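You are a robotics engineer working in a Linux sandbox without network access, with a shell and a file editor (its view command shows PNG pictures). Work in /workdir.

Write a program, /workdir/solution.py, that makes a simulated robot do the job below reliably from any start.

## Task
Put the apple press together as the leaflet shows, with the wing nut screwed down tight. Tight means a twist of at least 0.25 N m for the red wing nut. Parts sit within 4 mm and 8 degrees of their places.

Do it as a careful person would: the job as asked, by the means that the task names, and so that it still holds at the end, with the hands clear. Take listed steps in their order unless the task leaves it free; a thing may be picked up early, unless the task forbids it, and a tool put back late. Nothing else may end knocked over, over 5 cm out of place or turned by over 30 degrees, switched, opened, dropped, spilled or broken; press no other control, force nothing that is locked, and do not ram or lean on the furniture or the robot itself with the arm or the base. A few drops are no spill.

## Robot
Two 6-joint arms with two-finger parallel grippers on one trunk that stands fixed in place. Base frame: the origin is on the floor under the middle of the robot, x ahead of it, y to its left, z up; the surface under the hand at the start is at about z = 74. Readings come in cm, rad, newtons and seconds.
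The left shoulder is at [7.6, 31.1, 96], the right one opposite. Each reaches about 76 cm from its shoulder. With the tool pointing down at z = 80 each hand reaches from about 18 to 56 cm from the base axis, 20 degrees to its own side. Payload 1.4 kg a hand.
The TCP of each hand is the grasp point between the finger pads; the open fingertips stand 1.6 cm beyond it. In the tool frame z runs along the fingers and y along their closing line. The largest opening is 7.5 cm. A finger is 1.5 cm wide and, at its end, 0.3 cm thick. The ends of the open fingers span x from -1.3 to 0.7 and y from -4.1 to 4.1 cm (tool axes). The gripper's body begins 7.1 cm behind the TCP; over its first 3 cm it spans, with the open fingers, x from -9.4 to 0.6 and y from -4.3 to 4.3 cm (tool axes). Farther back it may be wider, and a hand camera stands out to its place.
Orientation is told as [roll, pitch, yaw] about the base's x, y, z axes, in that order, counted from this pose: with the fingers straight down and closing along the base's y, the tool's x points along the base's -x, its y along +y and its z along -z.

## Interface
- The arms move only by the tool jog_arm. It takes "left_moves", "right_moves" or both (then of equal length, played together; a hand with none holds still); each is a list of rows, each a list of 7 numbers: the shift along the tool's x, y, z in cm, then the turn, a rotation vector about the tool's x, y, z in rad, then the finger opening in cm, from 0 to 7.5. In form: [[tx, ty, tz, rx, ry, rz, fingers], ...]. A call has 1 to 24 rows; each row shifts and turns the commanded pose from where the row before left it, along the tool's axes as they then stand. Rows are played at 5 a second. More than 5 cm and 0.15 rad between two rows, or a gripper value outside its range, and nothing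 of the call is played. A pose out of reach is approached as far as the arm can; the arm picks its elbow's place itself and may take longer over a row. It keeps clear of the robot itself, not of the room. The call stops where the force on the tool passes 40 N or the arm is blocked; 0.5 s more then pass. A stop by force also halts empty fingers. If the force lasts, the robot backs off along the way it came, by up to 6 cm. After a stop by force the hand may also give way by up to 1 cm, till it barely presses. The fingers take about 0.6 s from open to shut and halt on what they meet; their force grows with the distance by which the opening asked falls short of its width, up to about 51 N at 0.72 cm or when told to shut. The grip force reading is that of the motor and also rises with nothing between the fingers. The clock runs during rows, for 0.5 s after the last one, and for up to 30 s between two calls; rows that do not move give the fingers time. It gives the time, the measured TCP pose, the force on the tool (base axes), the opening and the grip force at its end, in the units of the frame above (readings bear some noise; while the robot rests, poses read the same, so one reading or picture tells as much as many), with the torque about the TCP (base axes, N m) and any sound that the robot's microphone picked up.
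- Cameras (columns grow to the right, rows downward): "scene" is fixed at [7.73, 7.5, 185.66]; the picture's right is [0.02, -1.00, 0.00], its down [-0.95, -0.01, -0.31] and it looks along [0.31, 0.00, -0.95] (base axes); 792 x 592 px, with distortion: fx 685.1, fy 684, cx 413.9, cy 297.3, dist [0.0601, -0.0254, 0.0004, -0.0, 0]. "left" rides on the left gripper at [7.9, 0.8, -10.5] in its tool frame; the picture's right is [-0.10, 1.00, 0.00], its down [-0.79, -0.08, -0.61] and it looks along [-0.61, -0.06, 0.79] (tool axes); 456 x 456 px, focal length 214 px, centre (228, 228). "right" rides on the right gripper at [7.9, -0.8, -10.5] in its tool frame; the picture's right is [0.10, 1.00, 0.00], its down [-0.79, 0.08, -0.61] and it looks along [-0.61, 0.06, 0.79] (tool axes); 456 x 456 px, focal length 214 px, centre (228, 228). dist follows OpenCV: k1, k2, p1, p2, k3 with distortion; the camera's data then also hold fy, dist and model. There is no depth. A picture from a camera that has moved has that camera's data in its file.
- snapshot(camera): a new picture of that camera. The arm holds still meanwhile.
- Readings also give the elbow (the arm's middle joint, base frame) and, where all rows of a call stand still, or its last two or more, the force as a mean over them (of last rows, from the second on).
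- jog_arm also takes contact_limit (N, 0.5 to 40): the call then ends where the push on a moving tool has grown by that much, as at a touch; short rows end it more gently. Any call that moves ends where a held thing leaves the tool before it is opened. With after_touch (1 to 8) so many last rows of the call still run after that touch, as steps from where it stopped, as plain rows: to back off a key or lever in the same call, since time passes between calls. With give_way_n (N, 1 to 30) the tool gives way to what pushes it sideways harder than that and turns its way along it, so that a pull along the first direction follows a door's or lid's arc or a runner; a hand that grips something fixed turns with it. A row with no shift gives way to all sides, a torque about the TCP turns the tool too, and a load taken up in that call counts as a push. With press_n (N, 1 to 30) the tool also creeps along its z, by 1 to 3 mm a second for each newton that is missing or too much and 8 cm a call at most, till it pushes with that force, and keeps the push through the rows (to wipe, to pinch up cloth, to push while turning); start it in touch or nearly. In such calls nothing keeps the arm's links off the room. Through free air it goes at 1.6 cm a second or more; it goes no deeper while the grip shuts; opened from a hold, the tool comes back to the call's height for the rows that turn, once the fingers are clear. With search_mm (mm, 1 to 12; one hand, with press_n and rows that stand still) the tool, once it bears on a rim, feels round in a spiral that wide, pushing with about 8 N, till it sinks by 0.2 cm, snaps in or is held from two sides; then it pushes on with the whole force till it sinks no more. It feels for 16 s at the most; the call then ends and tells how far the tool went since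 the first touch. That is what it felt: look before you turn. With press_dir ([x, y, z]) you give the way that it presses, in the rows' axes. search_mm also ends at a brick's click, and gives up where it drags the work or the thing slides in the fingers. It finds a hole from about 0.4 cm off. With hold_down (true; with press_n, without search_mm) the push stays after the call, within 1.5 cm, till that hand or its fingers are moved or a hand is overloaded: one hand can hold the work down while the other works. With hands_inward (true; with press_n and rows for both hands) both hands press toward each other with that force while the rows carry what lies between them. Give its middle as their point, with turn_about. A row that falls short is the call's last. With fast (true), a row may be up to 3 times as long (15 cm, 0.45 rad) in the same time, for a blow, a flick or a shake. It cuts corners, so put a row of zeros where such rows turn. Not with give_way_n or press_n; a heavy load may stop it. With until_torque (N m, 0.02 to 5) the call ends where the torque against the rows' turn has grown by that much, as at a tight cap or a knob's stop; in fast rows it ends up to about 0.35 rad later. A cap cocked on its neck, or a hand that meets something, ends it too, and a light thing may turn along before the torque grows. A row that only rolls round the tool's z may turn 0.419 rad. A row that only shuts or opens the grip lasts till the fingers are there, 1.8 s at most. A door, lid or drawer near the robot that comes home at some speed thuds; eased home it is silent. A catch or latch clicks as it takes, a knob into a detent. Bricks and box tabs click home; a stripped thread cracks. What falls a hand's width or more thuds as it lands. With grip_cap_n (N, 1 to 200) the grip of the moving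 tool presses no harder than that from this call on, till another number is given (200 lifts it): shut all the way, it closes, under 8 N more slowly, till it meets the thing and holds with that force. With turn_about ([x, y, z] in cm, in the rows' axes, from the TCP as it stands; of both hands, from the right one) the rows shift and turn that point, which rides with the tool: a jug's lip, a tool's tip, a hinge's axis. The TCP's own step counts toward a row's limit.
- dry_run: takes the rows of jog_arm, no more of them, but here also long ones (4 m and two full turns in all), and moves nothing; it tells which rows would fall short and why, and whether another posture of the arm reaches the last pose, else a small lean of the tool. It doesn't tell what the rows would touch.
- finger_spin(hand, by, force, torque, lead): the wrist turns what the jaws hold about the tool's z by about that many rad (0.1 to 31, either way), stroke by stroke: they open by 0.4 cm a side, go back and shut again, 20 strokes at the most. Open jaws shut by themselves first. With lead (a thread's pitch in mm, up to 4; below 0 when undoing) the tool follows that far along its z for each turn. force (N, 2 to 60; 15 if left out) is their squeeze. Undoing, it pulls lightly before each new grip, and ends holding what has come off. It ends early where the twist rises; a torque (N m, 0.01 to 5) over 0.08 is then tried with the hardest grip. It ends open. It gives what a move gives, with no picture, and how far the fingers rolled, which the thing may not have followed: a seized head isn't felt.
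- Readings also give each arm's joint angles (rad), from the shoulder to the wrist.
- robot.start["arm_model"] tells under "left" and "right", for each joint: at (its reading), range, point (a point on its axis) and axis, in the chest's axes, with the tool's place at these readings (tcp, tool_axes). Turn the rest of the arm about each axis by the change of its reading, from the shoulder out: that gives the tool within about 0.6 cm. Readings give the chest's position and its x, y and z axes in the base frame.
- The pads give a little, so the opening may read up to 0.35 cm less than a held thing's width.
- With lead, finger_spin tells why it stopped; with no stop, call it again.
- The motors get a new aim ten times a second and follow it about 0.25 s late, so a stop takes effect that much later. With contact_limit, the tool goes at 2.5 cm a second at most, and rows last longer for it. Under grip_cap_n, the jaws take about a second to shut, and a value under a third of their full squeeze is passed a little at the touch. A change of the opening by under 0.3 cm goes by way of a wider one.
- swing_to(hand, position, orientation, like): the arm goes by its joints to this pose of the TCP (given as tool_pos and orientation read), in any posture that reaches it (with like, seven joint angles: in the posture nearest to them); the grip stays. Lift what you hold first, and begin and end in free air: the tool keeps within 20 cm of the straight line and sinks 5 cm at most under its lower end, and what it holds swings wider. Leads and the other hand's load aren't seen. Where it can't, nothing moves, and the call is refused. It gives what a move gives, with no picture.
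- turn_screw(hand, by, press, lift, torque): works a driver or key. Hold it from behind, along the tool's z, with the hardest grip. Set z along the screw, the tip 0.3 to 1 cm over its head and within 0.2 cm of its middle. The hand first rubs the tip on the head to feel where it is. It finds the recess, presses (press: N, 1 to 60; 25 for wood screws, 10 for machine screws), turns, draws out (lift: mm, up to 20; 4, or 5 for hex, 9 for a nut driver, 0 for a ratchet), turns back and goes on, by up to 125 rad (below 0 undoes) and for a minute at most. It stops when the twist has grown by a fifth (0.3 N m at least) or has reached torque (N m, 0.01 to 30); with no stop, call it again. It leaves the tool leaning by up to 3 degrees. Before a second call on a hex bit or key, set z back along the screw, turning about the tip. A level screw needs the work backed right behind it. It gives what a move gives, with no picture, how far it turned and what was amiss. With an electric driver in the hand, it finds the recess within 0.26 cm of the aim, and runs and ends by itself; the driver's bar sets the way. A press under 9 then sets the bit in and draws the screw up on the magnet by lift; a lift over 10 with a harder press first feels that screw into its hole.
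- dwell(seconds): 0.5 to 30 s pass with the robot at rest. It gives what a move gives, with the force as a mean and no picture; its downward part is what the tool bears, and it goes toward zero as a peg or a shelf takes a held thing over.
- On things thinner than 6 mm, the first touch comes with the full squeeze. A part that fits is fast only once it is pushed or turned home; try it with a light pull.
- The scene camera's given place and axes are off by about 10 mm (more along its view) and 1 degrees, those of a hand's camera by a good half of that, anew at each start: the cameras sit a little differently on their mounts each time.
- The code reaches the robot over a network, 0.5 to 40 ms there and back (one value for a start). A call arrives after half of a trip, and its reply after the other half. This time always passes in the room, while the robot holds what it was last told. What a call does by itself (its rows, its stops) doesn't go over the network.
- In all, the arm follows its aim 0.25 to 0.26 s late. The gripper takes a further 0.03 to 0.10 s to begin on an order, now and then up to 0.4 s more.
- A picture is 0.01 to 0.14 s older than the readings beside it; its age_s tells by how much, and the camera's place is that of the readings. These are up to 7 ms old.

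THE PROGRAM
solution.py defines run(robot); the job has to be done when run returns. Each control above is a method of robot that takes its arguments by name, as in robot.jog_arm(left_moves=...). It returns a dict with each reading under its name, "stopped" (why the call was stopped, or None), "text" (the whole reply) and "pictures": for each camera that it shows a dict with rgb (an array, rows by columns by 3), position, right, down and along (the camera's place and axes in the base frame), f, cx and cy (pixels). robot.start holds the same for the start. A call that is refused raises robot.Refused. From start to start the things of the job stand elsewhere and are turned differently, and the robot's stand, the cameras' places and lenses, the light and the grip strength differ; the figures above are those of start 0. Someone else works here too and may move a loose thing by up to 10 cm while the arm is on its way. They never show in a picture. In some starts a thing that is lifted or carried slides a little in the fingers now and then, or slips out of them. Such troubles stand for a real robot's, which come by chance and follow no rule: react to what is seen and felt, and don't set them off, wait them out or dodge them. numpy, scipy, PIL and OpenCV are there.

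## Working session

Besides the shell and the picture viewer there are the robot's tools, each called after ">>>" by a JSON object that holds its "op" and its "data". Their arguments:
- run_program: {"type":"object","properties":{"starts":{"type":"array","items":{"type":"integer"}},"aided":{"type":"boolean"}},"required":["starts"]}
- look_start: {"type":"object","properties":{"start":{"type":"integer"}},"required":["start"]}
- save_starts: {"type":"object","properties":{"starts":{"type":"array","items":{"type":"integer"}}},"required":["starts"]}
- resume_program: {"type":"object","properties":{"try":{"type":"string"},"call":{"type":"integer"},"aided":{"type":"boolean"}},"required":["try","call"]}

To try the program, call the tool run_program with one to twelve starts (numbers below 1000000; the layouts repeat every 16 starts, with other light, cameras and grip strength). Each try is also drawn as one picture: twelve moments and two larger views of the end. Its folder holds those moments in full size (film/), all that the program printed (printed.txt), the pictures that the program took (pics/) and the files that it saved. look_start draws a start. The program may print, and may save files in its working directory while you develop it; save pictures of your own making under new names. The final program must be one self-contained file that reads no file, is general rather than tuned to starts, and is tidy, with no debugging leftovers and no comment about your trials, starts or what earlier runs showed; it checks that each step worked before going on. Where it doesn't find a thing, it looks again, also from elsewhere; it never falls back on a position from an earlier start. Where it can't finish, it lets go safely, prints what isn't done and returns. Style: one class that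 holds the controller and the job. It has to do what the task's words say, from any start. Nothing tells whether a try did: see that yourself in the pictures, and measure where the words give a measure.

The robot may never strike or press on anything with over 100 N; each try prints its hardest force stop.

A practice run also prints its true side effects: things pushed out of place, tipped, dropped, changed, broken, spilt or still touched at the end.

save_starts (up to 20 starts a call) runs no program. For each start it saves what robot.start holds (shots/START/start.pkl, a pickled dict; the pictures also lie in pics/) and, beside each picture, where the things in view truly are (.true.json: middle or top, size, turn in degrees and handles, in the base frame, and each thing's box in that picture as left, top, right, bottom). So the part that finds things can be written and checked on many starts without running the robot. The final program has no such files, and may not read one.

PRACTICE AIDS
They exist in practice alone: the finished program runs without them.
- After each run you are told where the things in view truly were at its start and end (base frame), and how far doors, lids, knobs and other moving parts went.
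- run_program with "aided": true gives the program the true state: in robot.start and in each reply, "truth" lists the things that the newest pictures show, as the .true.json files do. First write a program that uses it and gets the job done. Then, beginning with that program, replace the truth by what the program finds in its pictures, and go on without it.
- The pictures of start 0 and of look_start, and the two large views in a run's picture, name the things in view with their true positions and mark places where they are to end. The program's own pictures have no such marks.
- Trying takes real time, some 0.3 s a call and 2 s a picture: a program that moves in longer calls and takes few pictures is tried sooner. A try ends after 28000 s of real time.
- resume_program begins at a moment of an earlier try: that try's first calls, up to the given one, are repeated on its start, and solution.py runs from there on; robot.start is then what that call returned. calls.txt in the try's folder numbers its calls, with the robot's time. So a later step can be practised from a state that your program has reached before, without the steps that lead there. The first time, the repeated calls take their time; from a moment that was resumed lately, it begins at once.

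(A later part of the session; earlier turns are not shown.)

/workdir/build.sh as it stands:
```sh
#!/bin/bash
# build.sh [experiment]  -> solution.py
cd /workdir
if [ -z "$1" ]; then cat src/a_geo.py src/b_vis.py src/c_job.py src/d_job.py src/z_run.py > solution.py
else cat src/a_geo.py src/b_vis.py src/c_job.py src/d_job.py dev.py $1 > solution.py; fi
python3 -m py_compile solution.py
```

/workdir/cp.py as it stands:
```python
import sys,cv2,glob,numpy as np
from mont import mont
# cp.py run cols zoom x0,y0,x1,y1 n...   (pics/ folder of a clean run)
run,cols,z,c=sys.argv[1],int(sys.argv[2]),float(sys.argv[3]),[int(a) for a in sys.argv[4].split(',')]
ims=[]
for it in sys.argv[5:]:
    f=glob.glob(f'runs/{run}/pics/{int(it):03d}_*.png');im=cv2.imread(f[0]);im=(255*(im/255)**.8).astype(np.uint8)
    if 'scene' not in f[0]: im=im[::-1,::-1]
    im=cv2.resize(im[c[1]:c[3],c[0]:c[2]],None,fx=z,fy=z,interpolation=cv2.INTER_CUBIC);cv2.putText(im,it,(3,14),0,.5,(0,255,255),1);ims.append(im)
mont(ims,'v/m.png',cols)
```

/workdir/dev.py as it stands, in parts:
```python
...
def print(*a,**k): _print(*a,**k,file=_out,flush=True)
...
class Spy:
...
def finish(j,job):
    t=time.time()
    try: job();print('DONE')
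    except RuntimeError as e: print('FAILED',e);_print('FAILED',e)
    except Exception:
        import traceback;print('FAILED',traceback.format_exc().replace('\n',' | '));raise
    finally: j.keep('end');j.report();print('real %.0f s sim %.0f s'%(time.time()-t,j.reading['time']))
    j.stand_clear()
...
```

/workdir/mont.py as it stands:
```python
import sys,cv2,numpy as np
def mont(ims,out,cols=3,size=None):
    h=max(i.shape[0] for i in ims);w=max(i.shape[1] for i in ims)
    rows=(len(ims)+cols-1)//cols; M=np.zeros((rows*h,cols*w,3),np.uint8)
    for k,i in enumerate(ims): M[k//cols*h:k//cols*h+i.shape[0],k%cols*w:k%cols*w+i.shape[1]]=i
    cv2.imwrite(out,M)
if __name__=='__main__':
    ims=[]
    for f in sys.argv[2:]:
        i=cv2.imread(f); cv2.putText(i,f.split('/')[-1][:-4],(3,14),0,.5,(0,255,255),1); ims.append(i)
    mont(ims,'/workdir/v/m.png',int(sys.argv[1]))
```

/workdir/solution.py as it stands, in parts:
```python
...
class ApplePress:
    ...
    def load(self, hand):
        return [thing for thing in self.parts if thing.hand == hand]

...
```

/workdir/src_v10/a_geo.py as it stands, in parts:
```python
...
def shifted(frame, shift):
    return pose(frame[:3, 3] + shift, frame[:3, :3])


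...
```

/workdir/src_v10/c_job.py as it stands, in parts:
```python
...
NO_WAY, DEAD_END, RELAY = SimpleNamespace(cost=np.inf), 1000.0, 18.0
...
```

View /workdir/v/m.png

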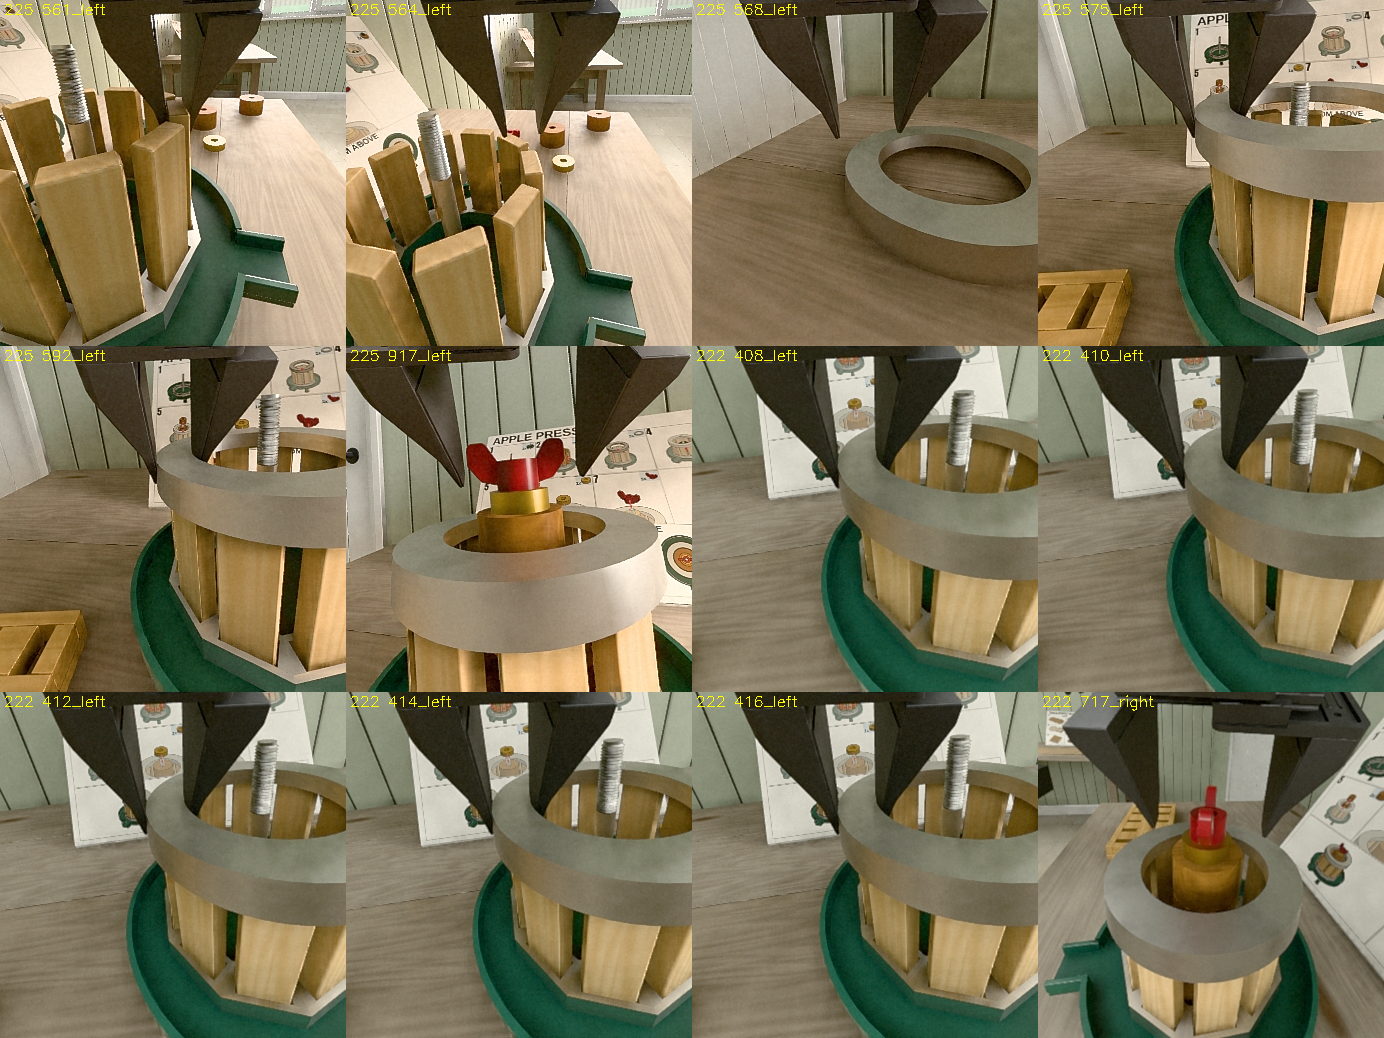

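```bash
cd /workdir; cp solution.py final_v10.py; cat x9.py; grep -n "^class\|^def \|    def " dev.py | head -40; cat ev2.sh; python3 cp.py 039_start218 3 0.9 0,0,456,456 54 63 95 104 113 122
```

```text
def run(robot):
    j=Dev(Spy(robot));finish(j,j.build)
6:def overlay(view,items,z=3,crop=None,name=None):
23:def print(*a,**k): _print(*a,**k,file=_out,flush=True)
25:def fit(view,frame,shape,doubt,screens=()):
34:def flush():
39:class Spy:
40:    def __init__(s,r,n=0): s.r=r;s.start=r.start;s.Refused=r.Refused;s.n=n;s.truth=None
41:    def __getattr__(s,k):
42:        def f(**a):
49:class Dev(ApplePress):
50:    def picture(self,name):
53:    def travel(self,hand,frame):
56:    def tru(self,name,near=None):
60:    def pick(self,way):
63:    def insert(self,way):
65:    def sight(self,way,pressing=False):
69:    def lower(self,thing,goal,height,stride,gain,give=.85):
74:    def glide(self,hand,nudge,pace=1.0,**o):
78:    def swivel(self,hand,angle,pace,**o):
82:    def fingers(self,hand,opening):
85:    def see_nut(self,hand,doubt):
87:    def judge(self,thing):
89:    def set_down(self,thing,then=None):
91:    def hunt(self,thing):
94:    def inspect(self,thing,tally,spot):
96:    def recognise(self,thing,tally,spot,views):
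100:    def count_in(self,tally,view,thing):
103:    def cross_check(self,thing):
106:    def thread_on(self,goal):
108:    def advance(self):
112:    def keep(self,tag):
115:    def report(self):
119:def resumed(robot,path):
124:def finish(j,job):
132:def go_on(j):
#!/bin/bash
./ev.sh "$@" | sed 's/NOTE //g; s/\[[0-9]* \(stops so far\|hardest press\)[^]]*\]*//g; s/ [a-zA-Z]*@[0-9]*=0\.[0-9]*\/[0-9]*//g; s/  */ /g; s/ NOTRAVEL@[0-9]* NOT-IN//' | grep -v ":\( x\)* in$" | awk '/: NOPICK *$/{n++;if(n>2)next} !/NOPICK/{n=0} {print}' | cut -c1-${W:-330}
```

View /workdir/v/m.png

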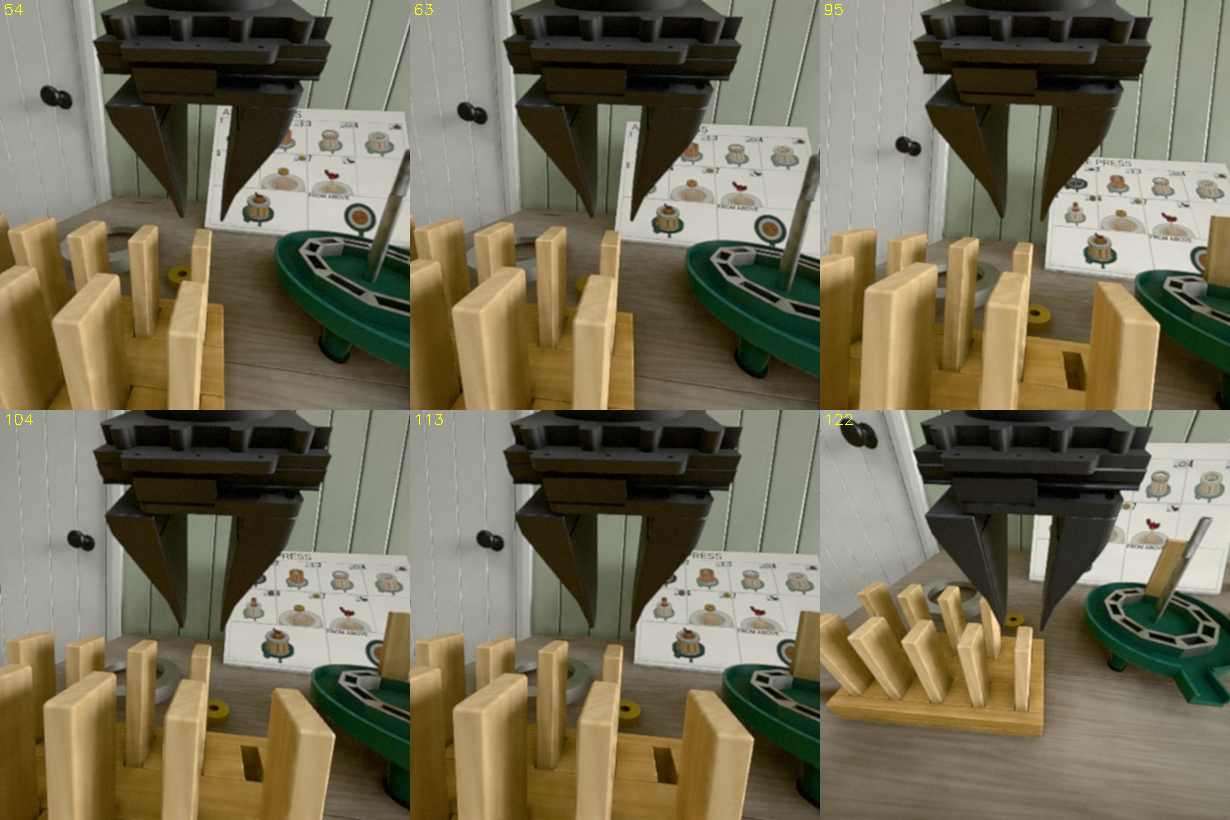

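```bash
cd /workdir; cat > x40.py <<'EOF'
class Far(Dev):
    def plan_part(self,thing,number):
        if thing.kind not in ('spacer','nut'): return super().plan_part(thing,number)
        keep=self.base.frame;self.base.frame=shifted(keep,np.array([1.6,1.6,0.]))
        way=super().plan_part(thing,number);self.base.frame=keep
        if way is NO_WAY or way.cost>=DEAD_END: return super().plan_part(thing,number)
        if not hasattr(way,'place'): print('NOTE RELAY',thing.kind,way.hand,'then',way.then.hand)
        return way
def run(robot):
    j=Far(Spy(robot));finish(j,j.build)
EOF
./build.sh x40.py
```

```text
(no output)
```

>>> {"op": "run_program", "data": {"starts": [241,235], "aided": true}}

```text
start 241: the program ran to its end; ended at 1488 s after 900 calls; force stops 0; side effects: none; picture: runs/040_start241/film.png
truly, at the start (base frame, cm): beech stave middle [51.0, 38.8, 80.0], turned -81.0 degrees; beech stave middle [51.6, 34.6, 80.0], turned -81.0 degrees; beech stave middle [52.3, 30.5, 80.0], turned -81.0 degrees; beech stave middle [52.9, 26.3, 80.0], turned -81.0 degrees; beech stave middle [53.6, 22.2, 80.0], turned -81.0 degrees; beech stave middle [45.0, 37.8, 80.0], turned -81.0 degrees; beech stave middle [45.7, 33.7, 80.0], turned -81.0 degrees; beech stave middle [46.4, 29.5, 80.0], turned -81.0 degrees; beech stave middle [47.0, 25.4, 80.0], turned -81.0 degrees; beech stave middle [47.7, 21.2, 80.0], turned -81.0 degrees; steel hoop middle [68.7, 37.8, 74.9], turned 161.0 degrees; round pressing plate middle [64.6, -13.7, 76.1], turned 112.0 degrees; spacer block middle [45.1, -33.0, 75.7], turned 69.0 degrees; spacer block middle [55.1, -24.1, 75.7], turned -1.0 degrees; brass thrust collar middle [52.5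, -15.7, 74.6], turned 88.0 degrees; red wing nut middle [64.4, -24.6, 75.5], turned -34.0 degrees
truly, at the end (base frame, cm): beech stave middle [63.0, 11.2, 83.0], turned -126.0 degrees; beech stave middle [59.5, 12.3, 83.0], turned -90.0 degrees; beech stave middle [56.1, 1.8, 83.0], turned -126.0 degrees; beech stave middle [54.1, 4.7, 83.0], turned -162.0 degrees; beech stave middle [56.1, 11.2, 83.0], turned -54.0 degrees; beech stave middle [65.0, 8.3, 83.0], turned -162.0 degrees; beech stave middle [59.6, 0.7, 83.0], turned -90.0 degrees; beech stave middle [54.1, 8.3, 83.0], turned -18.0 degrees; beech stave middle [62.9, 1.8, 83.0], turned -54.0 degrees; beech stave middle [65.1, 4.7, 83.0], turned -18.0 degrees; steel hoop middle [59.7, 6.5, 87.3], turned 152.0 degrees; round pressing plate middle [59.6, 6.5, 80.1], turned 113.0 degrees; spacer block middle [59.6, 6.6, 84.0], turned 100.0 degrees; spacer block middle [59.5, 6.5, 87.5], turned 18.0 degrees; brass thrust collar middle [59.4, 6.6, 89.9], turned 89.0 degrees; red wing nut middle [59.5, 6.5, 92.0], turned -65.0 degrees

start 235: the program ran to its end; ended at 1306 s after 738 calls; force stops 0; side effects: none; picture: runs/040_start235/film.png
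truly, at the start (base frame, cm): beech stave middle [42.2, 46.3, 80.0], turned -78.0 degrees; beech stave middle [43.1, 42.2, 80.0], turned -78.0 degrees; beech stave middle [43.9, 38.1, 80.0], turned -78.0 degrees; beech stave middle [44.8, 34.0, 80.0], turned -78.0 degrees; beech stave middle [45.7, 29.9, 80.0], turned -78.0 degrees; beech stave middle [36.3, 45.1, 80.0], turned -78.0 degrees; beech stave middle [37.2, 41.0, 80.0], turned -78.0 degrees; beech stave middle [38.1, 36.9, 80.0], turned -78.0 degrees; beech stave middle [38.9, 32.8, 80.0], turned -78.0 degrees; beech stave middle [39.8, 28.7, 80.0], turned -78.0 degrees; steel hoop middle [59.1, 39.1, 74.9], turned -177.0 degrees; round pressing plate middle [43.9, -7.9, 76.1], turned -21.0 degrees; spacer block middle [46.3, -26.2, 75.7], turned 162.0 degrees; spacer block middle [44.6, -18.4, 75.7], turned 8.0 degrees; brass thrust collar middle [56.1, -9.7, 74.6], turned -176.0 degrees; red wing nut middle [52.8, -26.8, 75.5], turned 82.0 degrees
truly, at the end (base frame, cm): beech stave middle [60.0, 9.7, 83.0], turned 162.0 degrees; beech stave middle [57.9, 16.2, 83.0], turned -126.0 degrees; beech stave middle [57.9, 6.8, 83.0], turned -54.0 degrees; beech stave middle [51.1, 16.1, 83.0], turned -54.0 degrees; beech stave middle [49.0, 9.7, 83.0], turned -162.0 degrees; beech stave middle [60.0, 13.3, 83.0], turned -162.0 degrees; beech stave middle [54.6, 17.3, 83.0], turned -90.0 degrees; beech stave middle [54.5, 5.7, 83.0], turned -89.0 degrees; beech stave middle [51.1, 6.8, 83.0], turned -126.0 degrees; beech stave middle [48.9, 13.3, 83.0], turned 162.0 degrees; steel hoop middle [54.5, 11.6, 87.3], turned -175.0 degrees; round pressing plate middle [54.6, 11.5, 80.1], turned -21.0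 degrees; spacer block middle [54.6, 11.6, 87.5], turned -161.0 degrees; spacer block middle [54.6, 11.6, 84.0], turned 21.0 degrees; brass thrust collar middle [54.5, 11.6, 89.9], turned -168.0 degrees; red wing nut middle [54.5, 11.5, 92.0], turned 45.0 degrees
```

```bash
cd /workdir; ./build.sh; cmp solution.py final_v10.py && echo restored; for r in 241 235; do echo == $r; grep -h "RELAY\|^PICK.*\(nut\|spacer\)\|DROP\|GIVEUP" runs/040_start$r/dbg.txt | cut -c1-110; grep -i "swivel" runs/040_start$r/dbg.txt | tail -7 | cut -c1-150; tail -3 runs/040_start$r/dbg.txt | cut -c1-200; done
```

```text
restored
== 241
NOTE RELAY spacer right then left
PICK 539 spacer right w 5.2 tilt 25 place move early 0.0 cost 0.0 [ 44.66 -32.92  74.  ]
PICK 563 spacer left w 5.2 tilt 40 place 12 early 5.4 cost 3.4 [45. -0. 74.]
NOTE RELAY spacer right then left
PICK 596 spacer right w 5.2 tilt 25 place move early 0.0 cost 0.0 [ 54.63 -23.99  74.  ]
PICK 619 spacer left w 5.2 tilt 40 place 13 early 2.8 cost 1.8 [45. -0. 74.]
NOTE RELAY nut right then left
PICK 679 nut right w 5.95 tilt 45 place move early 0.0 cost 11.4 [ 63.94 -24.41  74.  ]
PICK 704 nut left w 2.5 tilt 50 place 15 early 0.0 cost 5.0 [45.   -3.   73.92]
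   swivel 884 -2 True 2.5 0.42 [58.99  6.79 90.48] 21
   swivel 885 -2 True 2.5 0.37 [58.99  6.79 90.48] 21
   swivel 886 -2 True 2.5 0.31 [58.99  6.79 90.48] 21
   swivel 892 -93 False 5.92 -0.52 [59.05  6.62 90.49] -65
   swivel 893 -2 True 5.95 0.45 [59.05  6.62 90.49] -65
   swivel 894 -2 True 5.95 0.62 [59.05  6.62 90.49] -65
   swivel 895 -2 True 5.95 0.85 [59.05  6.62 90.49] -65
base [59.01  6.66 79.6 ] 0.13023531665693197
real 3117 s sim 1481 s
  travel 900 left [ 24.  47. 104.] True 8.5s t=1488 off [-0.    0.2  -0.08  0.25 -0.1   0.26]
== 235
PICK 438 spacer left w 5.2 tilt 35 place 12 early 5.4 cost 3.2 [ 43.49 -18.77  74.  ]
PICK 469 spacer right w 5.2 tilt 50 place 13 early 1.9 cost 4.4 [ 45.12 -26.52  74.  ]
PICK 538 nut right w 2.5 tilt 50 place 15 early 0.0 cost 11.4 [ 51.54 -27.23  74.  ]
PICK 551 nut right w 2.5 tilt 50 place 15 early 0.0 cost 15.1 [ 51.29 -27.33  73.92]
   swivel 728 -2 True 5.94 0.42 [53.72 11.11 90.45] 112
   swivel 729 -2 True 5.94 0.39 [53.72 11.11 90.45] 112
   swivel 730 -2 True 5.94 0.43 [53.72 11.11 90.45] 112
   swivel 731 -2 True 5.94 0.5 [53.72 11.11 90.45] 112
   swivel 732 -2 True 5.94 0.52 [53.72 11.11 90.45] 112
   swivel 733 -2 True 5.94 0.57 [53.72 11.11 90.45] 112
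   swivel 734 -2 True 5.94 0.69 [53.72 11.11 90.45] 112
base [53.66 11.04 79.6 ] -0.5033873353093711
real 2648 s sim 1300 s
  travel 738 left [ 24.  47. 104.] True 6.8s t=1306 off [ 0.07 -0.01  0.03 -0.24 -0.23  0.07]
```

>>> {"op": "run_program", "data": {"starts": [224,228,216,220,221]}}

```text
start 224: the program ran to its end; ended at 1286 s after 723 calls; force stops 0; side effects: none; picture: runs/041_start224/film.png
truly, at the start (base frame, cm): beech stave middle [44.8, 30.9, 80.0], turned -101.0 degrees; beech stave middle [44.0, 26.7, 80.0], turned -101.0 degrees; beech stave middle [43.3, 22.6, 80.0], turned -101.0 degrees; beech stave middle [42.5, 18.5, 80.0], turned -101.0 degrees; beech stave middle [41.7, 14.3, 80.0], turned -101.0 degrees; beech stave middle [38.9, 32.0, 80.0], turned -101.0 degrees; beech stave middle [38.1, 27.8, 80.0], turned -101.0 degrees; beech stave middle [37.4, 23.7, 80.0], turned -101.0 degrees; beech stave middle [36.6, 19.6, 80.0], turned -101.0 degrees; beech stave middle [35.8, 15.4, 80.0], turned -101.0 degrees; steel hoop middle [57.1, 15.8, 74.9], turned 90.0 degrees; round pressing plate middle [42.3, -25.1, 76.1], turned -16.0 degrees; spacer block middle [36.5, -35.9, 75.7], turned -136.0 degrees; spacer block middle [56.1, -20.1, 75.7], turned -73.0 degrees; brass thrust collar middle [31.6, -11.3, 74.6], turned -32.0 degrees; red wing nut middle [45.5, -43.9, 75.5], turned -56.0 degrees
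truly, at the end (base frame, cm): beech stave middle [46.1, -8.2, 83.0], turned -126.0 degrees; beech stave middle [44.0, -1.7, 83.0], turned 162.0 degrees; beech stave middle [52.9, 1.1, 83.0], turned -126.0 degrees; beech stave middle [46.2, 1.2, 83.0], turned -54.0 degrees; beech stave middle [52.9, -8.1, 83.0], turned -54.0 degrees; beech stave middle [49.5, -9.3, 83.0], turned -90.0 degrees; beech stave middle [44.0, -5.3, 83.0], turned -162.0 degrees; beech stave middle [55.0, -1.8, 83.0], turned -162.0 degrees; beech stave middle [49.5, 2.2, 83.0], turned -90.0 degrees; beech stave middle [55.0, -5.3, 83.0], turned -18.0 degrees; steel hoop middle [49.4, -3.5, 87.3], turned 84.0 degrees; round pressing plate middle [49.5, -3.5, 80.1], turned -20.0 degrees; spacer block middle [49.5, -3.5, 84.0], turned -127.0 degrees; spacer block middle [49.6, -3.4, 87.5], turned -69.0 degrees; brass thrust collar middle [49.5, -3.6, 89.9], turned -43.0 degrees; red wing nut middle [49.5, -3.5, 92.0], turned 2.0 degrees

start 228: the program ran to its end; ended at 1315 s after 802 calls; force stops 0; side effects: none; picture: runs/041_start228/film.png
truly, at the start (base frame, cm): beech stave middle [50.9, 32.3, 80.0], turned -93.0 degrees; beech stave middle [50.7, 28.1, 80.0], turned -93.0 degrees; beech stave middle [50.4, 23.9, 80.0], turned -93.0 degrees; beech stave middle [50.2, 19.7, 80.0], turned -93.0 degrees; beech stave middle [50.0, 15.6, 80.0], turned -93.0 degrees; beech stave middle [44.9, 32.7, 80.0], turned -93.0 degrees; beech stave middle [44.7, 28.5, 80.0], turned -93.0 degrees; beech stave middle [44.4, 24.3, 80.0], turned -93.0 degrees; beech stave middle [44.2, 20.1, 80.0], turned -93.0 degrees; beech stave middle [44.0, 15.9, 80.0], turned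 -93.0 degrees; steel hoop middle [64.7, 20.0, 74.9], turned -160.0 degrees; round pressing plate middle [68.9, -27.3, 76.1], turned -180.0 degrees; spacer block middle [47.4, -30.4, 75.7], turned -110.0 degrees; spacer block middle [59.3, -18.1, 75.7], turned 12.0 degrees; brass thrust collar middle [48.7, -19.4, 74.6], turned -131.0 degrees; red wing nut middle [40.3, -5.2, 75.5], turned -161.0 degrees
truly, at the end (base frame, cm): beech stave middle [56.1, -8.2, 83.0], turned -126.0 degrees; beech stave middle [62.9, 1.1, 83.0], turned -126.0 degrees; beech stave middle [54.0, -1.7, 83.0], turned -18.0 degrees; beech stave middle [54.0, -5.2, 83.0], turned -162.0 degrees; beech stave middle [63.0, -8.2, 83.0], turned -54.0 degrees; beech stave middle [59.5, -9.3, 83.0], turned -90.0 degrees; beech stave middle [65.0, -1.7, 83.0], turned -162.0 degrees; beech stave middle [59.5, 2.2, 83.0], turned -90.0 degrees; beech stave middle [56.2, 1.2, 83.0], turned -54.0 degrees; beech stave middle [65.1, -5.3, 83.0], turned -18.0 degrees; steel hoop middle [59.6, -3.7, 87.3], turned -151.0 degrees; round pressing plate middle [59.4, -3.4, 80.1], turned -165.0 degrees; spacer block middle [59.5, -3.5, 84.0], turned -94.0 degrees; spacer block middle [59.6, -3.4, 87.5], turned 41.0 degrees; brass thrust collar middle [59.5, -3.5, 89.9], turned -114.0 degrees; red wing nut middle [59.5, -3.5, 92.0], turned -164.0 degrees

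start 216: the program ran to its end; ended at 1443 s after 880 calls; force stops 0; side effects: none; picture: runs/041_start216/film.png
truly, at the start (base frame, cm): beech stave middle [51.2, 39.1, 80.0], turned -89.0 degrees; beech stave middle [51.2, 34.9, 80.0], turned -89.0 degrees; beech stave middle [51.2, 30.7, 80.0], turned -89.0 degrees; beech stave middle [51.3, 26.5, 80.0], turned -89.0 degrees; beech stave middle [51.3, 22.3, 80.0], turned -89.0 degrees; beech stave middle [45.2, 39.0, 80.0], turned -89.0 degrees; beech stave middle [45.2, 34.8, 80.0], turned -89.0 degrees; beech stave middle [45.2, 30.6, 80.0], turned -89.0 degrees; beech stave middle [45.3, 26.4, 80.0], turned -89.0 degrees; beech stave middle [45.3, 22.2, 80.0], turned -89.0 degrees; steel hoop middle [67.0, 22.3, 74.9], turned -171.0 degrees; round pressing plate middle [55.9, -23.9, 76.1], turned 4.0 degrees; spacer block middle [43.7, -36.1, 75.7], turned -76.0 degrees; spacer block middle [71.4, -31.6, 75.7], turned 6.0 degrees; brass thrust collar middle [67.5, -22.2, 74.6], turned 170.0 degrees; red wing nut middle [51.6, -38.5, 75.5], turned -10.0 degrees
truly, at the end (base frame, cm): beech stave middle [59.5, 7.2, 83.0], turned -90.0 degrees; beech stave middle [56.2, -3.2, 83.0], turned -126.0 degrees; beech stave middle [56.1, 6.2, 83.0], turned -55.0 degrees; beech stave middle [63.0, -3.2, 83.0], turned -54.0 degrees; beech stave middle [54.0, 3.2, 83.0], turned 162.0 degrees; beech stave middle [65.0, 3.3, 83.0], turned -162.0 degrees; beech stave middle [59.5, -4.3, 83.0], turned -90.0 degrees; beech stave middle [54.1, -0.3, 83.0], turned -162.0 degrees; steel hoop middle [59.5, 1.5, 87.3], turned -167.0 degrees; round pressing plate middle [59.6, 1.6, 80.1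], turned 15.0 degrees; spacer block middle [59.6, 1.6, 87.5], turned -38.0 degrees; spacer block middle [59.6, 1.6, 84.0], turned 38.0 degrees; brass thrust collar middle [59.6, 1.5, 89.9], turned 179.0 degrees; red wing nut middle [59.5, 1.5, 92.0], turned -9.0 degrees; stave stand middle [48.2, 30.7, 75.4], turned -89.0 degrees

start 220: the program ran to its end; ended at 1230 s after 693 calls; force stops 0; side effects: none; picture: runs/041_start220/film.png
truly, at the start (base frame, cm): beech stave middle [31.5, 30.9, 80.0], turned -90.0 degrees; beech stave middle [31.5, 26.7, 80.0], turned -90.0 degrees; beech stave middle [31.6, 22.5, 80.0], turned -90.0 degrees; beech stave middle [31.6, 18.3, 80.0], turned -90.0 degrees; beech stave middle [31.6, 14.1, 80.0], turned -90.0 degrees; beech stave middle [25.5, 30.8, 80.0], turned -90.0 degrees; beech stave middle [25.5, 26.6, 80.0], turned -90.0 degrees; beech stave middle [25.6, 22.4, 80.0], turned -90.0 degrees; beech stave middle [25.6, 18.2, 80.0], turned -90.0 degrees; beech stave middle [25.6, 14.0, 80.0], turned -90.0 degrees; steel hoop middle [48.7, 24.2, 74.9], turned 77.0 degrees; round pressing plate middle [33.9, -24.7, 76.1], turned -18.0 degrees; spacer block middle [39.2, -43.7, 75.7], turned 71.0 degrees; spacer block middle [47.5, -24.7, 75.7], turned -136.0 degrees; brass thrust collar middle [24.3, -24.6, 74.6], turned 58.0 degrees; red wing nut middle [58.9, 3.9, 75.5], turned 126.0 degrees
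truly, at the end (base frame, cm): beech stave middle [41.1, -8.1, 83.0], turned -126.0 degrees; beech stave middle [39.0, -5.3, 83.0], turned -162.0 degrees; beech stave middle [50.0, -1.8, 83.0], turned -162.0 degrees; beech stave middle [47.9, 1.2, 83.0], turned -126.0 degrees; beech stave middle [50.0, -5.3, 83.0], turned -19.0 degrees; beech stave middle [41.1, 1.2, 83.0], turned -54.0 degrees; beech stave middle [44.5, 2.3, 83.0], turned -90.0 degrees; beech stave middle [39.0, -1.8, 83.0], turned 162.0 degrees; beech stave middle [44.5, -9.2, 83.0], turned -90.0 degrees; beech stave middle [47.9, -8.2, 83.0], turned -54.0 degrees; steel hoop middle [44.4, -3.5, 87.3], turned 80.0 degrees; round pressing plate middle [44.5, -3.4, 80.1], turned -12.0 degrees; spacer block middle [44.6, -3.5, 87.5], turned 77.0 degrees; spacer block middle [44.5, -3.4, 84.0], turned -130.0 degrees; brass thrust collar middle [44.4, -3.5, 89.9], turned 59.0 degrees; red wing nut middle [44.5, -3.5, 92.0], turned 94.0 degrees

start 221: the program ran to its end; ended at 1214 s after 681 calls; force stops 0; side effects: none; picture: runs/041_start221/film.png
truly, at the start (base frame, cm): beech stave middle [32.7, 33.8, 80.0], turned -87.0 degrees; beech stave middle [32.9, 29.6, 80.0], turned -87.0 degrees; beech stave middle [33.1, 25.4, 80.0], turned -87.0 degrees; beech stave middle [33.3, 21.2, 80.0], turned -87.0 degrees; beech stave middle [33.6, 17.1, 80.0], turned -87.0 degrees; beech stave middle [26.7, 33.5, 80.0], turned -87.0 degrees; beech stave middle [26.9, 29.3, 80.0], turned -87.0 degrees; beech stave middle [27.1, 25.1, 80.0], turned -87.0 degrees; beech stave middle [27.4, 20.9, 80.0], turned -87.0 degrees; beech stave middle [27.6, 16.8, 80.0], turned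 -87.0 degrees; steel hoop middle [58.1, 31.8, 74.9], turned -122.0 degrees; round pressing plate middle [37.7, -23.5, 76.1], turned -8.0 degrees; spacer block middle [61.7, -36.5, 75.7], turned 21.0 degrees; spacer block middle [33.2, -35.5, 75.7], turned 107.0 degrees; brass thrust collar middle [53.1, -25.7, 74.6], turned 44.0 degrees; stave stand middle [30.1, 25.3, 75.4], turned -87.0 degrees
truly, at the end (base frame, cm): beech stave middle [50.0, -5.3, 83.0], turned 163.0 degrees; beech stave middle [50.0, -1.8, 83.0], turned -162.0 degrees; beech stave middle [41.0, -8.2, 83.0], turned -126.0 degrees; beech stave middle [48.0, -8.2, 83.0], turned -54.0 degrees; beech stave middle [44.5, 2.2, 83.0], turned -90.0 degrees; beech stave middle [41.1, 1.2, 83.0], turned -54.0 degrees; beech stave middle [47.9, 1.2, 83.0], turned -126.0 degrees; beech stave middle [39.0, -5.4, 83.0], turned -162.0 degrees; beech stave middle [39.0, -1.8, 83.0], turned 162.0 degrees; steel hoop middle [44.5, -3.4, 87.3], turned -123.0 degrees; round pressing plate middle [44.5, -3.4, 80.1], turned -8.0 degrees; spacer block middle [44.6, -3.4, 87.5], turned 27.0 degrees; spacer block middle [44.6, -3.5, 84.0], turned 118.0 degrees; brass thrust collar middle [44.5, -3.4, 89.9], turned 53.0 degrees; red wing nut middle [44.5, -3.5, 92.0], turned 165.0 degrees; stave stand middle [30.1, 25.3, 75.4], turned -87.0 degrees
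```

```bash
cd /workdir; cmp solution.py final_v10.py && echo same; for d in runs/041_*; do echo "$d: [$(cat $d/printed.txt | head -3)]"; done; for r in 041_start216 041_start228; do echo "$r: $(ls runs/$r/pics | grep png | sed 's/_left.png/L/;s/_right.png/R/;s/_scene.png/S/' | tail -n +17 | tr '\n' ' ')"; done; echo "scene pictures after call 60:"; for d in runs/038_* runs/039_* runs/041_*; do s=$(ls $d/pics | grep scene.png | cut -c1-3 | awk '$1>55' | tr '\n' ' '); [ -n "$s" ] && echo "$d $s"; done; cat > t55.py <<'EOF'
import glob,json,cv2,numpy as np
from mont import mont
R=[('041_start216',(59.5,1.5),(62.9,6.2)),('041_start216',(59.5,1.5),(65.0,-.3)),('041_start221',(44.5,-3.5),(44.5,-9.3))]
ims=[]
for r,b,s in R:
    P=np.r_[s,84.];out=np.r_[np.subtract(s,b)/5.8,0];c=[]
    for f in [f for f in sorted(glob.glob(f'runs/{r}/pics/*.png')) if 'scene' not in f][-36:]:
        j=json.load(open(f[:-3]+'json'));d=P-j['position'];z=d@j['along']
        if z<3: continue
        u,v=j['cx']+j['f']*(d@j['right'])/z,j['cy']+j['f']*(d@j['down'])/z
        if 15<u<441 and 15<v<441: c.append((-(d@out)/np.linalg.norm(d),f,u,v))
    for sc,f,u,v in sorted(c,reverse=True)[:4]:
        im=(255*(cv2.imread(f)/255)**.75).astype(np.uint8);cv2.circle(im,(int(u),int(v)),6,(255,255,0),1);im=cv2.resize(im[::-1,::-1],(380,380),interpolation=cv2.INTER_AREA)
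        cv2.putText(im,r[-3:]+' '+f.split('/')[-1][:-4],(3,14),0,.5,(0,255,255),1);ims.append(im)
mont(ims,'v/m.png',4)
EOF
python3 t55.py
```

```text
same
runs/041_start216: []
runs/041_start220: []
runs/041_start221: []
runs/041_start224: []
runs/041_start228: []
041_start216: 051S 052S 055R 060R 070R 082R 099R 103R 109L 118L 133L 137L 140L 148L 167R 175R 191R 194R 200L 208L 219L 236L 239L 242L 250L 262L 278L 281L 285L 292L 308L 311L 314L 323L 339L 342L 345L 354L 365L 380L 384L 387L 394L 399L 411L 416L 430L 433L 437L 444L 457L 460L 464L 471L 483L 486L 492R 499R 510R 524R 534R 537R 544R 549L 552R 566R 575R 579R 587R 599R 609R 613R 620R 634R 638R 641R 650R 654L 657R 674R 691R 708R 712L 715R 734R 753R 782L 803L 825L 847L 868L 891L 898L 912L 919L 
041_start228: 047S 053R 063R 076R 087R 092L 095R 112R 114R 130R 133R 137R 146R 162R 166R 172L 181L 197L 200L 203L 211L 222L 237L 241L 244L 253L 264L 277L 281R 284L 296L 311L 315L 318L 325L 337L 352L 355L 359L 366L 380L 383L 387L 396L 406L 424L 429L 432L 439L 452L 455L 458L 466L 471L 486L 489L 492L 499L 514L 516L 518L 520L 522L 525L 532R 539R 552R 571R 574R 581R 596R 604R 607R 614R 628R 637R 640R 647R 663R 667R 670R 677R 681L 684R 709R 731R 752R 774R 796R 817R 841R 
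scene pictures after call 60:
runs/038_start210 059 
runs/039_start218 058 099 108 117 
runs/041_start224 446 
```

View /workdir/v/m.png

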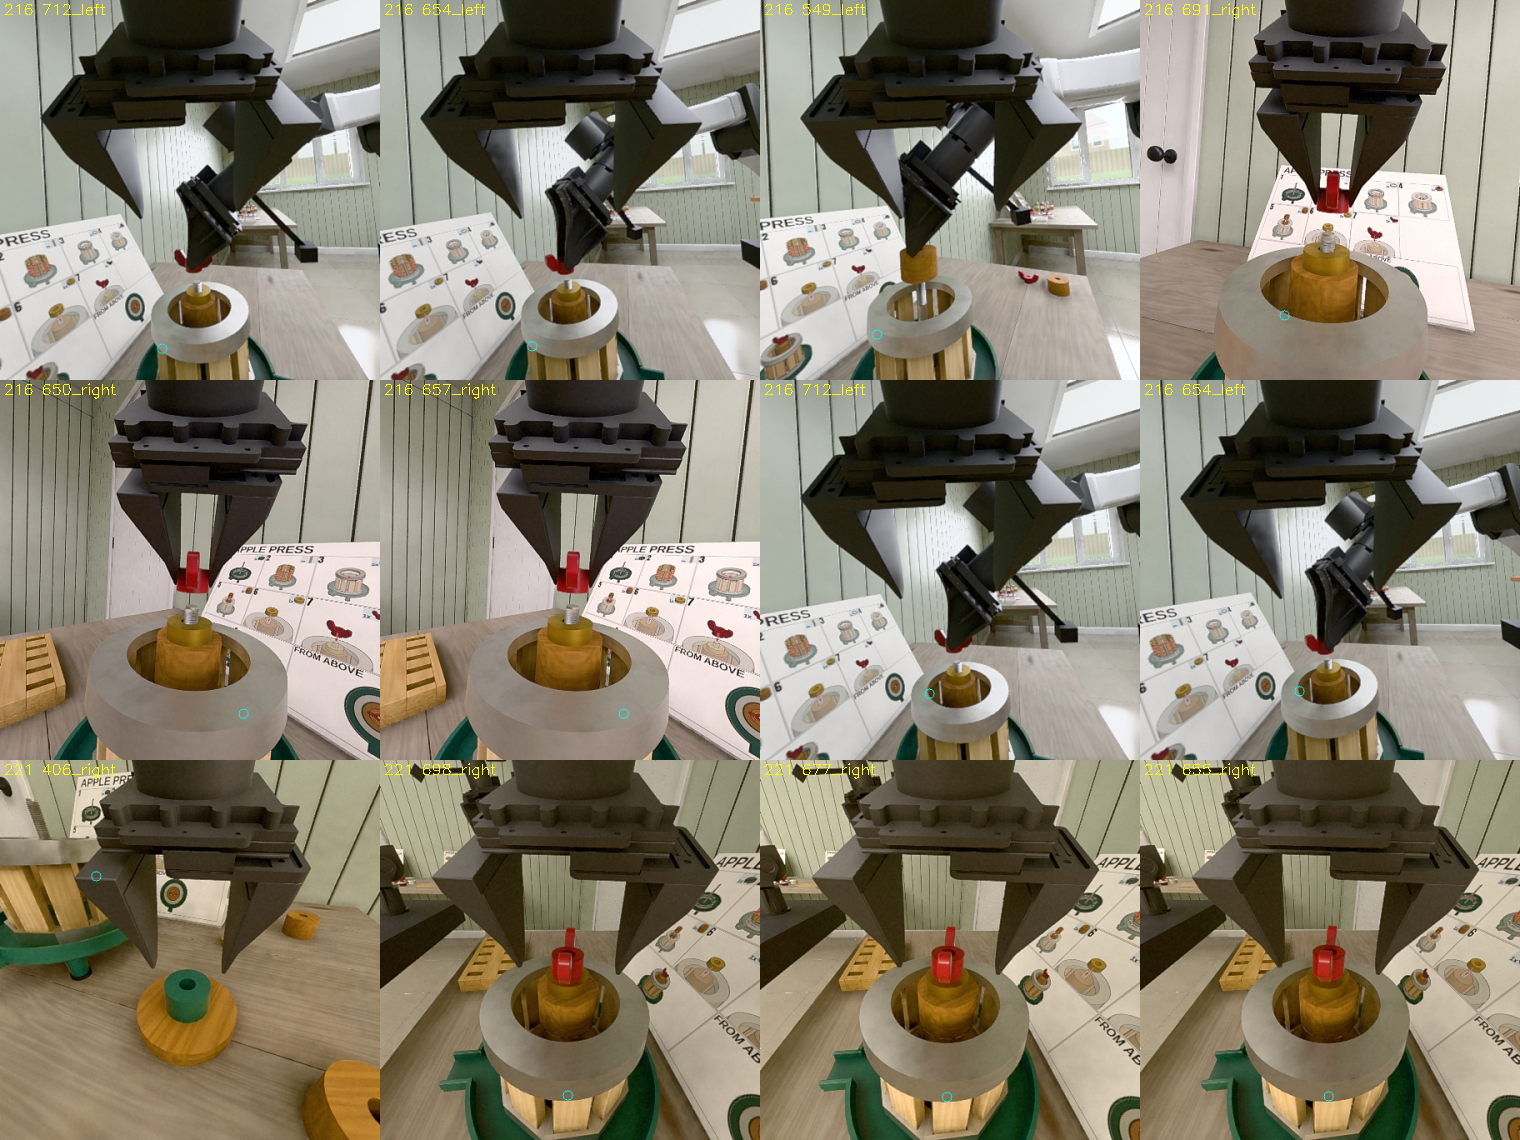

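```bash
cd /workdir; ls runs/041_start224/pics | grep png | awk -F_ '$1>415 && $1<490' | tr '\n' ' '; python3 - <<'EOF'
import cv2,numpy as np,glob
from mont import mont
ims=[]
for r,sel in (('041_start216',lambda n:n in(433,457,460)),('038_start210',lambda n:50<n<66),('041_start224',lambda n:425<n<475)):
    for f in [f for f in sorted(glob.glob(f'runs/{r}/pics/*.png')) if sel(int(f.split('/')[-1][:3]))]:
        im=(255*(cv2.imread(f)/255)**.75).astype(np.uint8);im=im if 'scene' in f else im[::-1,::-1]
        im=cv2.resize(im,(380,380),interpolation=cv2.INTER_AREA);cv2.putText(im,r[-3:]+' '+f.split('/')[-1][:-4],(3,14),0,.5,(0,255,255),1);ims.append(im)
mont(ims[:16],'v/m.png',4)
EOF
```

```text
417_left.png 420_left.png 422_left.png 424_left.png 426_left.png 428_left.png 431_left.png 436_right.png 446_scene.png 449_right.png 451_right.png 455_right.png 462_right.png 466_left.png 469_right.png 485_right.png 
```

View /workdir/v/m.png

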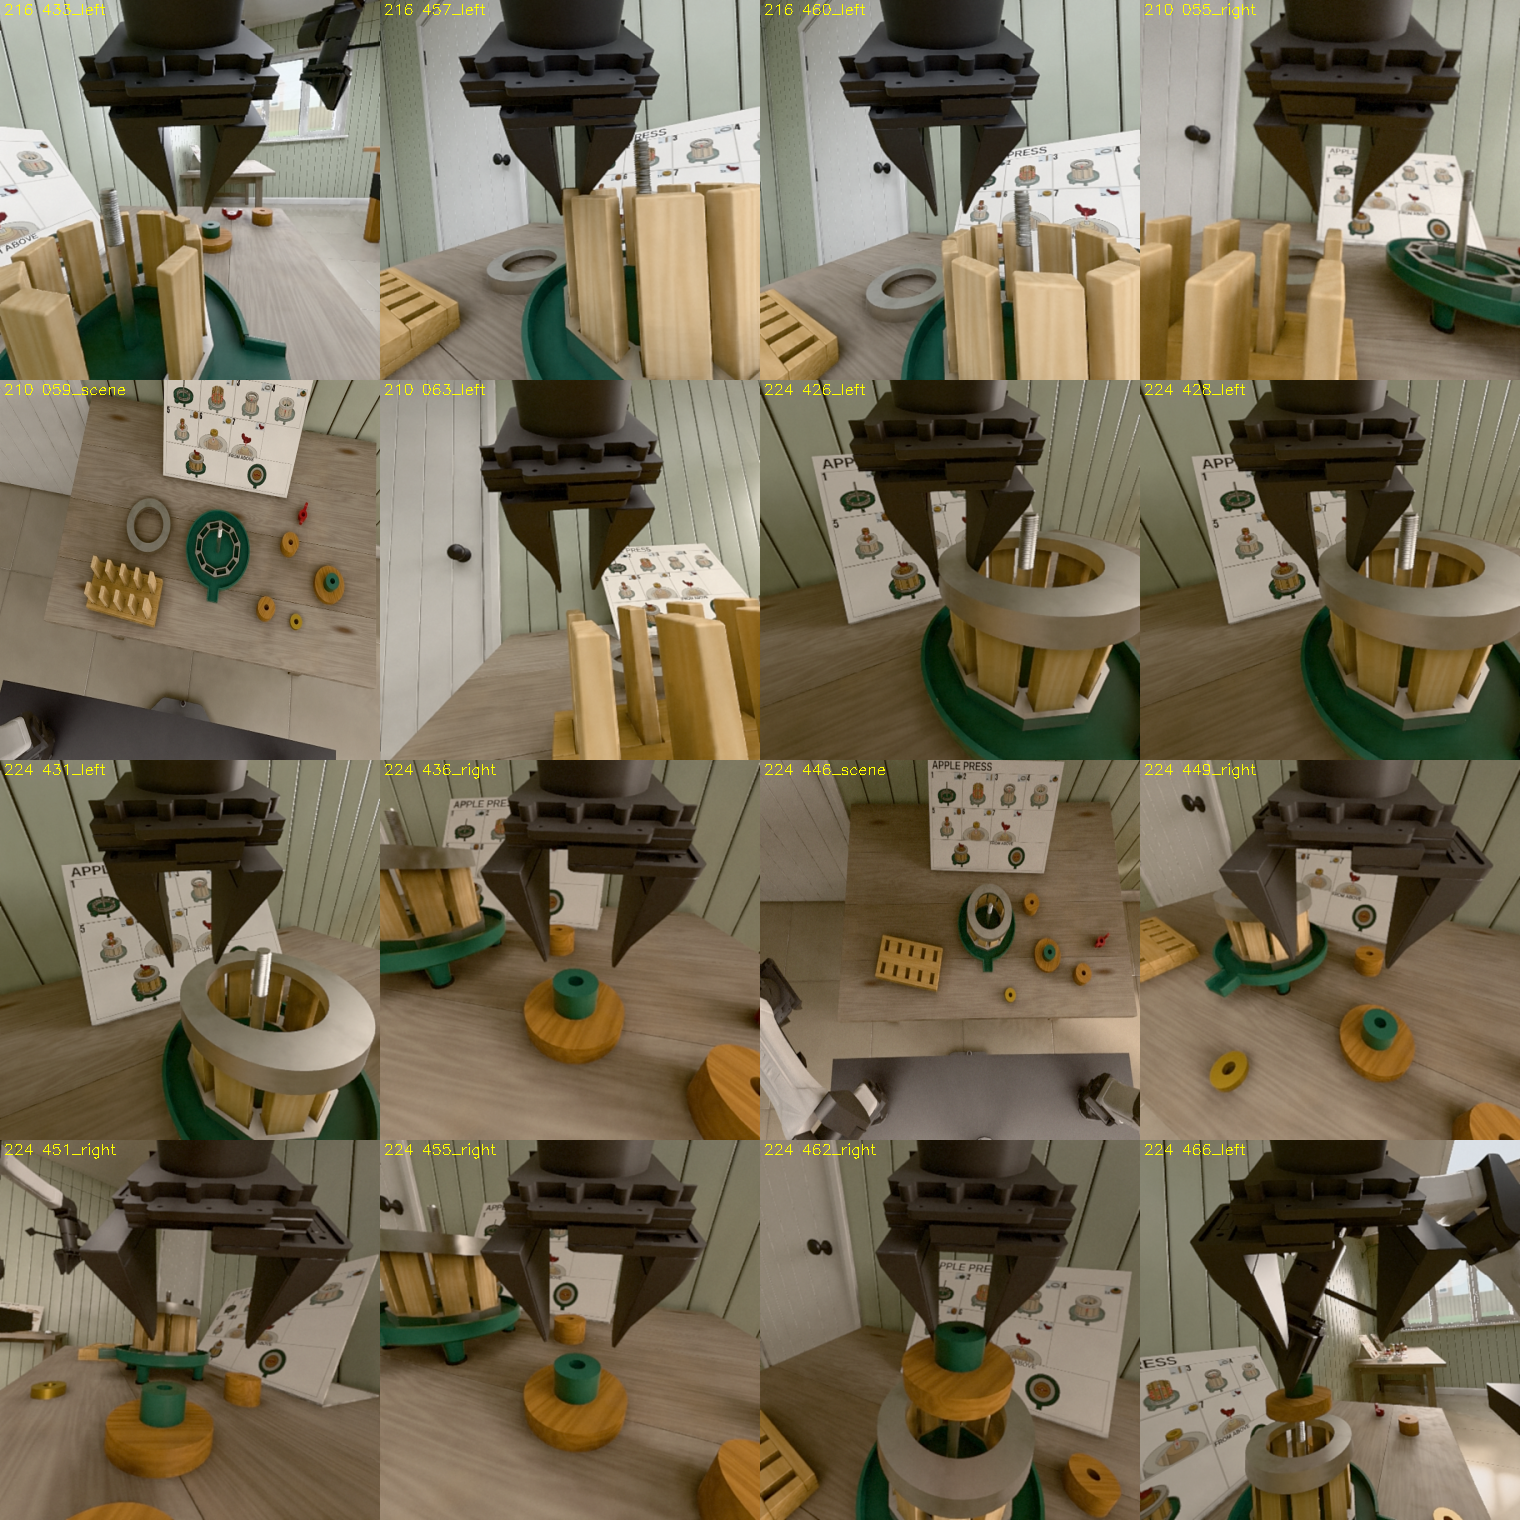

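```bash
cd /workdir; awk '$1>=436 && $1<=446 || $1>=455 && $1<=462' runs/041_start224/calls.txt | cut -c1-100 | tr '\n' ';'; echo; cmp solution.py runs/041_start221/solution.py && echo "solution.py is the tried file"; grep -c "^class " solution.py; grep -n "print(\|open(\|truth\|pickle\|json" solution.py; awk 'length>120' solution.py | wc -l
```

```text
436 798.8 s jog_arm;437 799.7 s jog_arm;438 800.8 s jog_arm;439 801.9 s jog_arm;440 803.0 s jog_arm;441 804.0 s jog_arm;442 804.0 s snapshot;443 805.9 s jog_arm;444 807.4 s jog_arm;445 808.9 s jog_arm;446 810.4 s jog_arm;455 830.2 s jog_arm;456 830.2 s snapshot;457 831.3 s jog_arm;458 833.1 s jog_arm;459 834.0 s jog_arm;460 835.4 s jog_arm;461 837.5 s jog_arm;462 842.9 s jog_arm;
solution.py is the tried file
1
1991:        print(f"Stopped, as {trouble}. Not done: {', '.join(press.undone())}.")
0
```

```bash
cd /workdir; grep snapshot runs/041_start224/calls.txt | awk '$1>415 && $1<500 {printf "%s ",$1}'; echo; awk '$1>=446 && $1<=470 {printf "%s:%s:%s ",$1,$2,substr($4,1,4)}' runs/041_start224/calls.txt; echo; grep -c snapshot runs/041_start224/calls.txt; ls runs/041_start224/pics | grep -c png; paste <(grep snapshot runs/041_start224/calls.txt | cut -d' ' -f1 | tail -40) <(ls runs/041_start224/pics | grep png | tail -40) | head -16 | tr '\t\n' '= '
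```

```text
420 424 427 442 453 456 463 477 486 489 496 
446:810.4:jog_ 447:811.9:jog_ 448:813.5:jog_ 449:815.0:jog_ 450:816.3:jog_ 451:817.6:jog_ 452:820.3:jog_ 453:820.3:snap 454:825.1:jog_ 455:830.2:jog_ 456:830.2:snap 457:831.3:jog_ 458:833.1:jog_ 459:834.0:jog_ 460:835.4:jog_ 461:837.5:jog_ 462:842.9:jog_ 463:842.9:snap 464:844.5:jog_ 465:845.6:jog_ 466:846.5:jog_ 467:847.4:jog_ 468:848.3:jog_ 469:849.2:jog_ 470:850.4:jog_ 
101
104
378=417_left.png 380=420_left.png 382=422_left.png 384=424_left.png 386=426_left.png 388=428_left.png 391=431_left.png 396=436_right.png 405=446_scene.png 408=449_right.png 410=451_right.png 413=455_right.png 420=462_right.png 424=466_left.png 427=469_right.png 442=485_right.png 
```

```bash
cd /workdir; awk '$1>=396 && $1<=405 || $1>=413 && $1<=420 {printf "%s:%s:%s ",$1,$2,substr($4,1,4)}' runs/041_start224/calls.txt; echo
```

```text
396:700.6:snap 397:701.7:jog_ 398:703.6:jog_ 399:704.5:jog_ 400:705.8:jog_ 401:708.0:jog_ 402:710.5:jog_ 403:714.2:swin 404:718.8:jog_ 405:718.8:snap 413:760.4:snap 414:761.6:jog_ 415:763.4:jog_ 416:764.4:jog_ 417:765.7:jog_ 418:767.8:jog_ 419:772.5:jog_ 420:772.5:snap 
```

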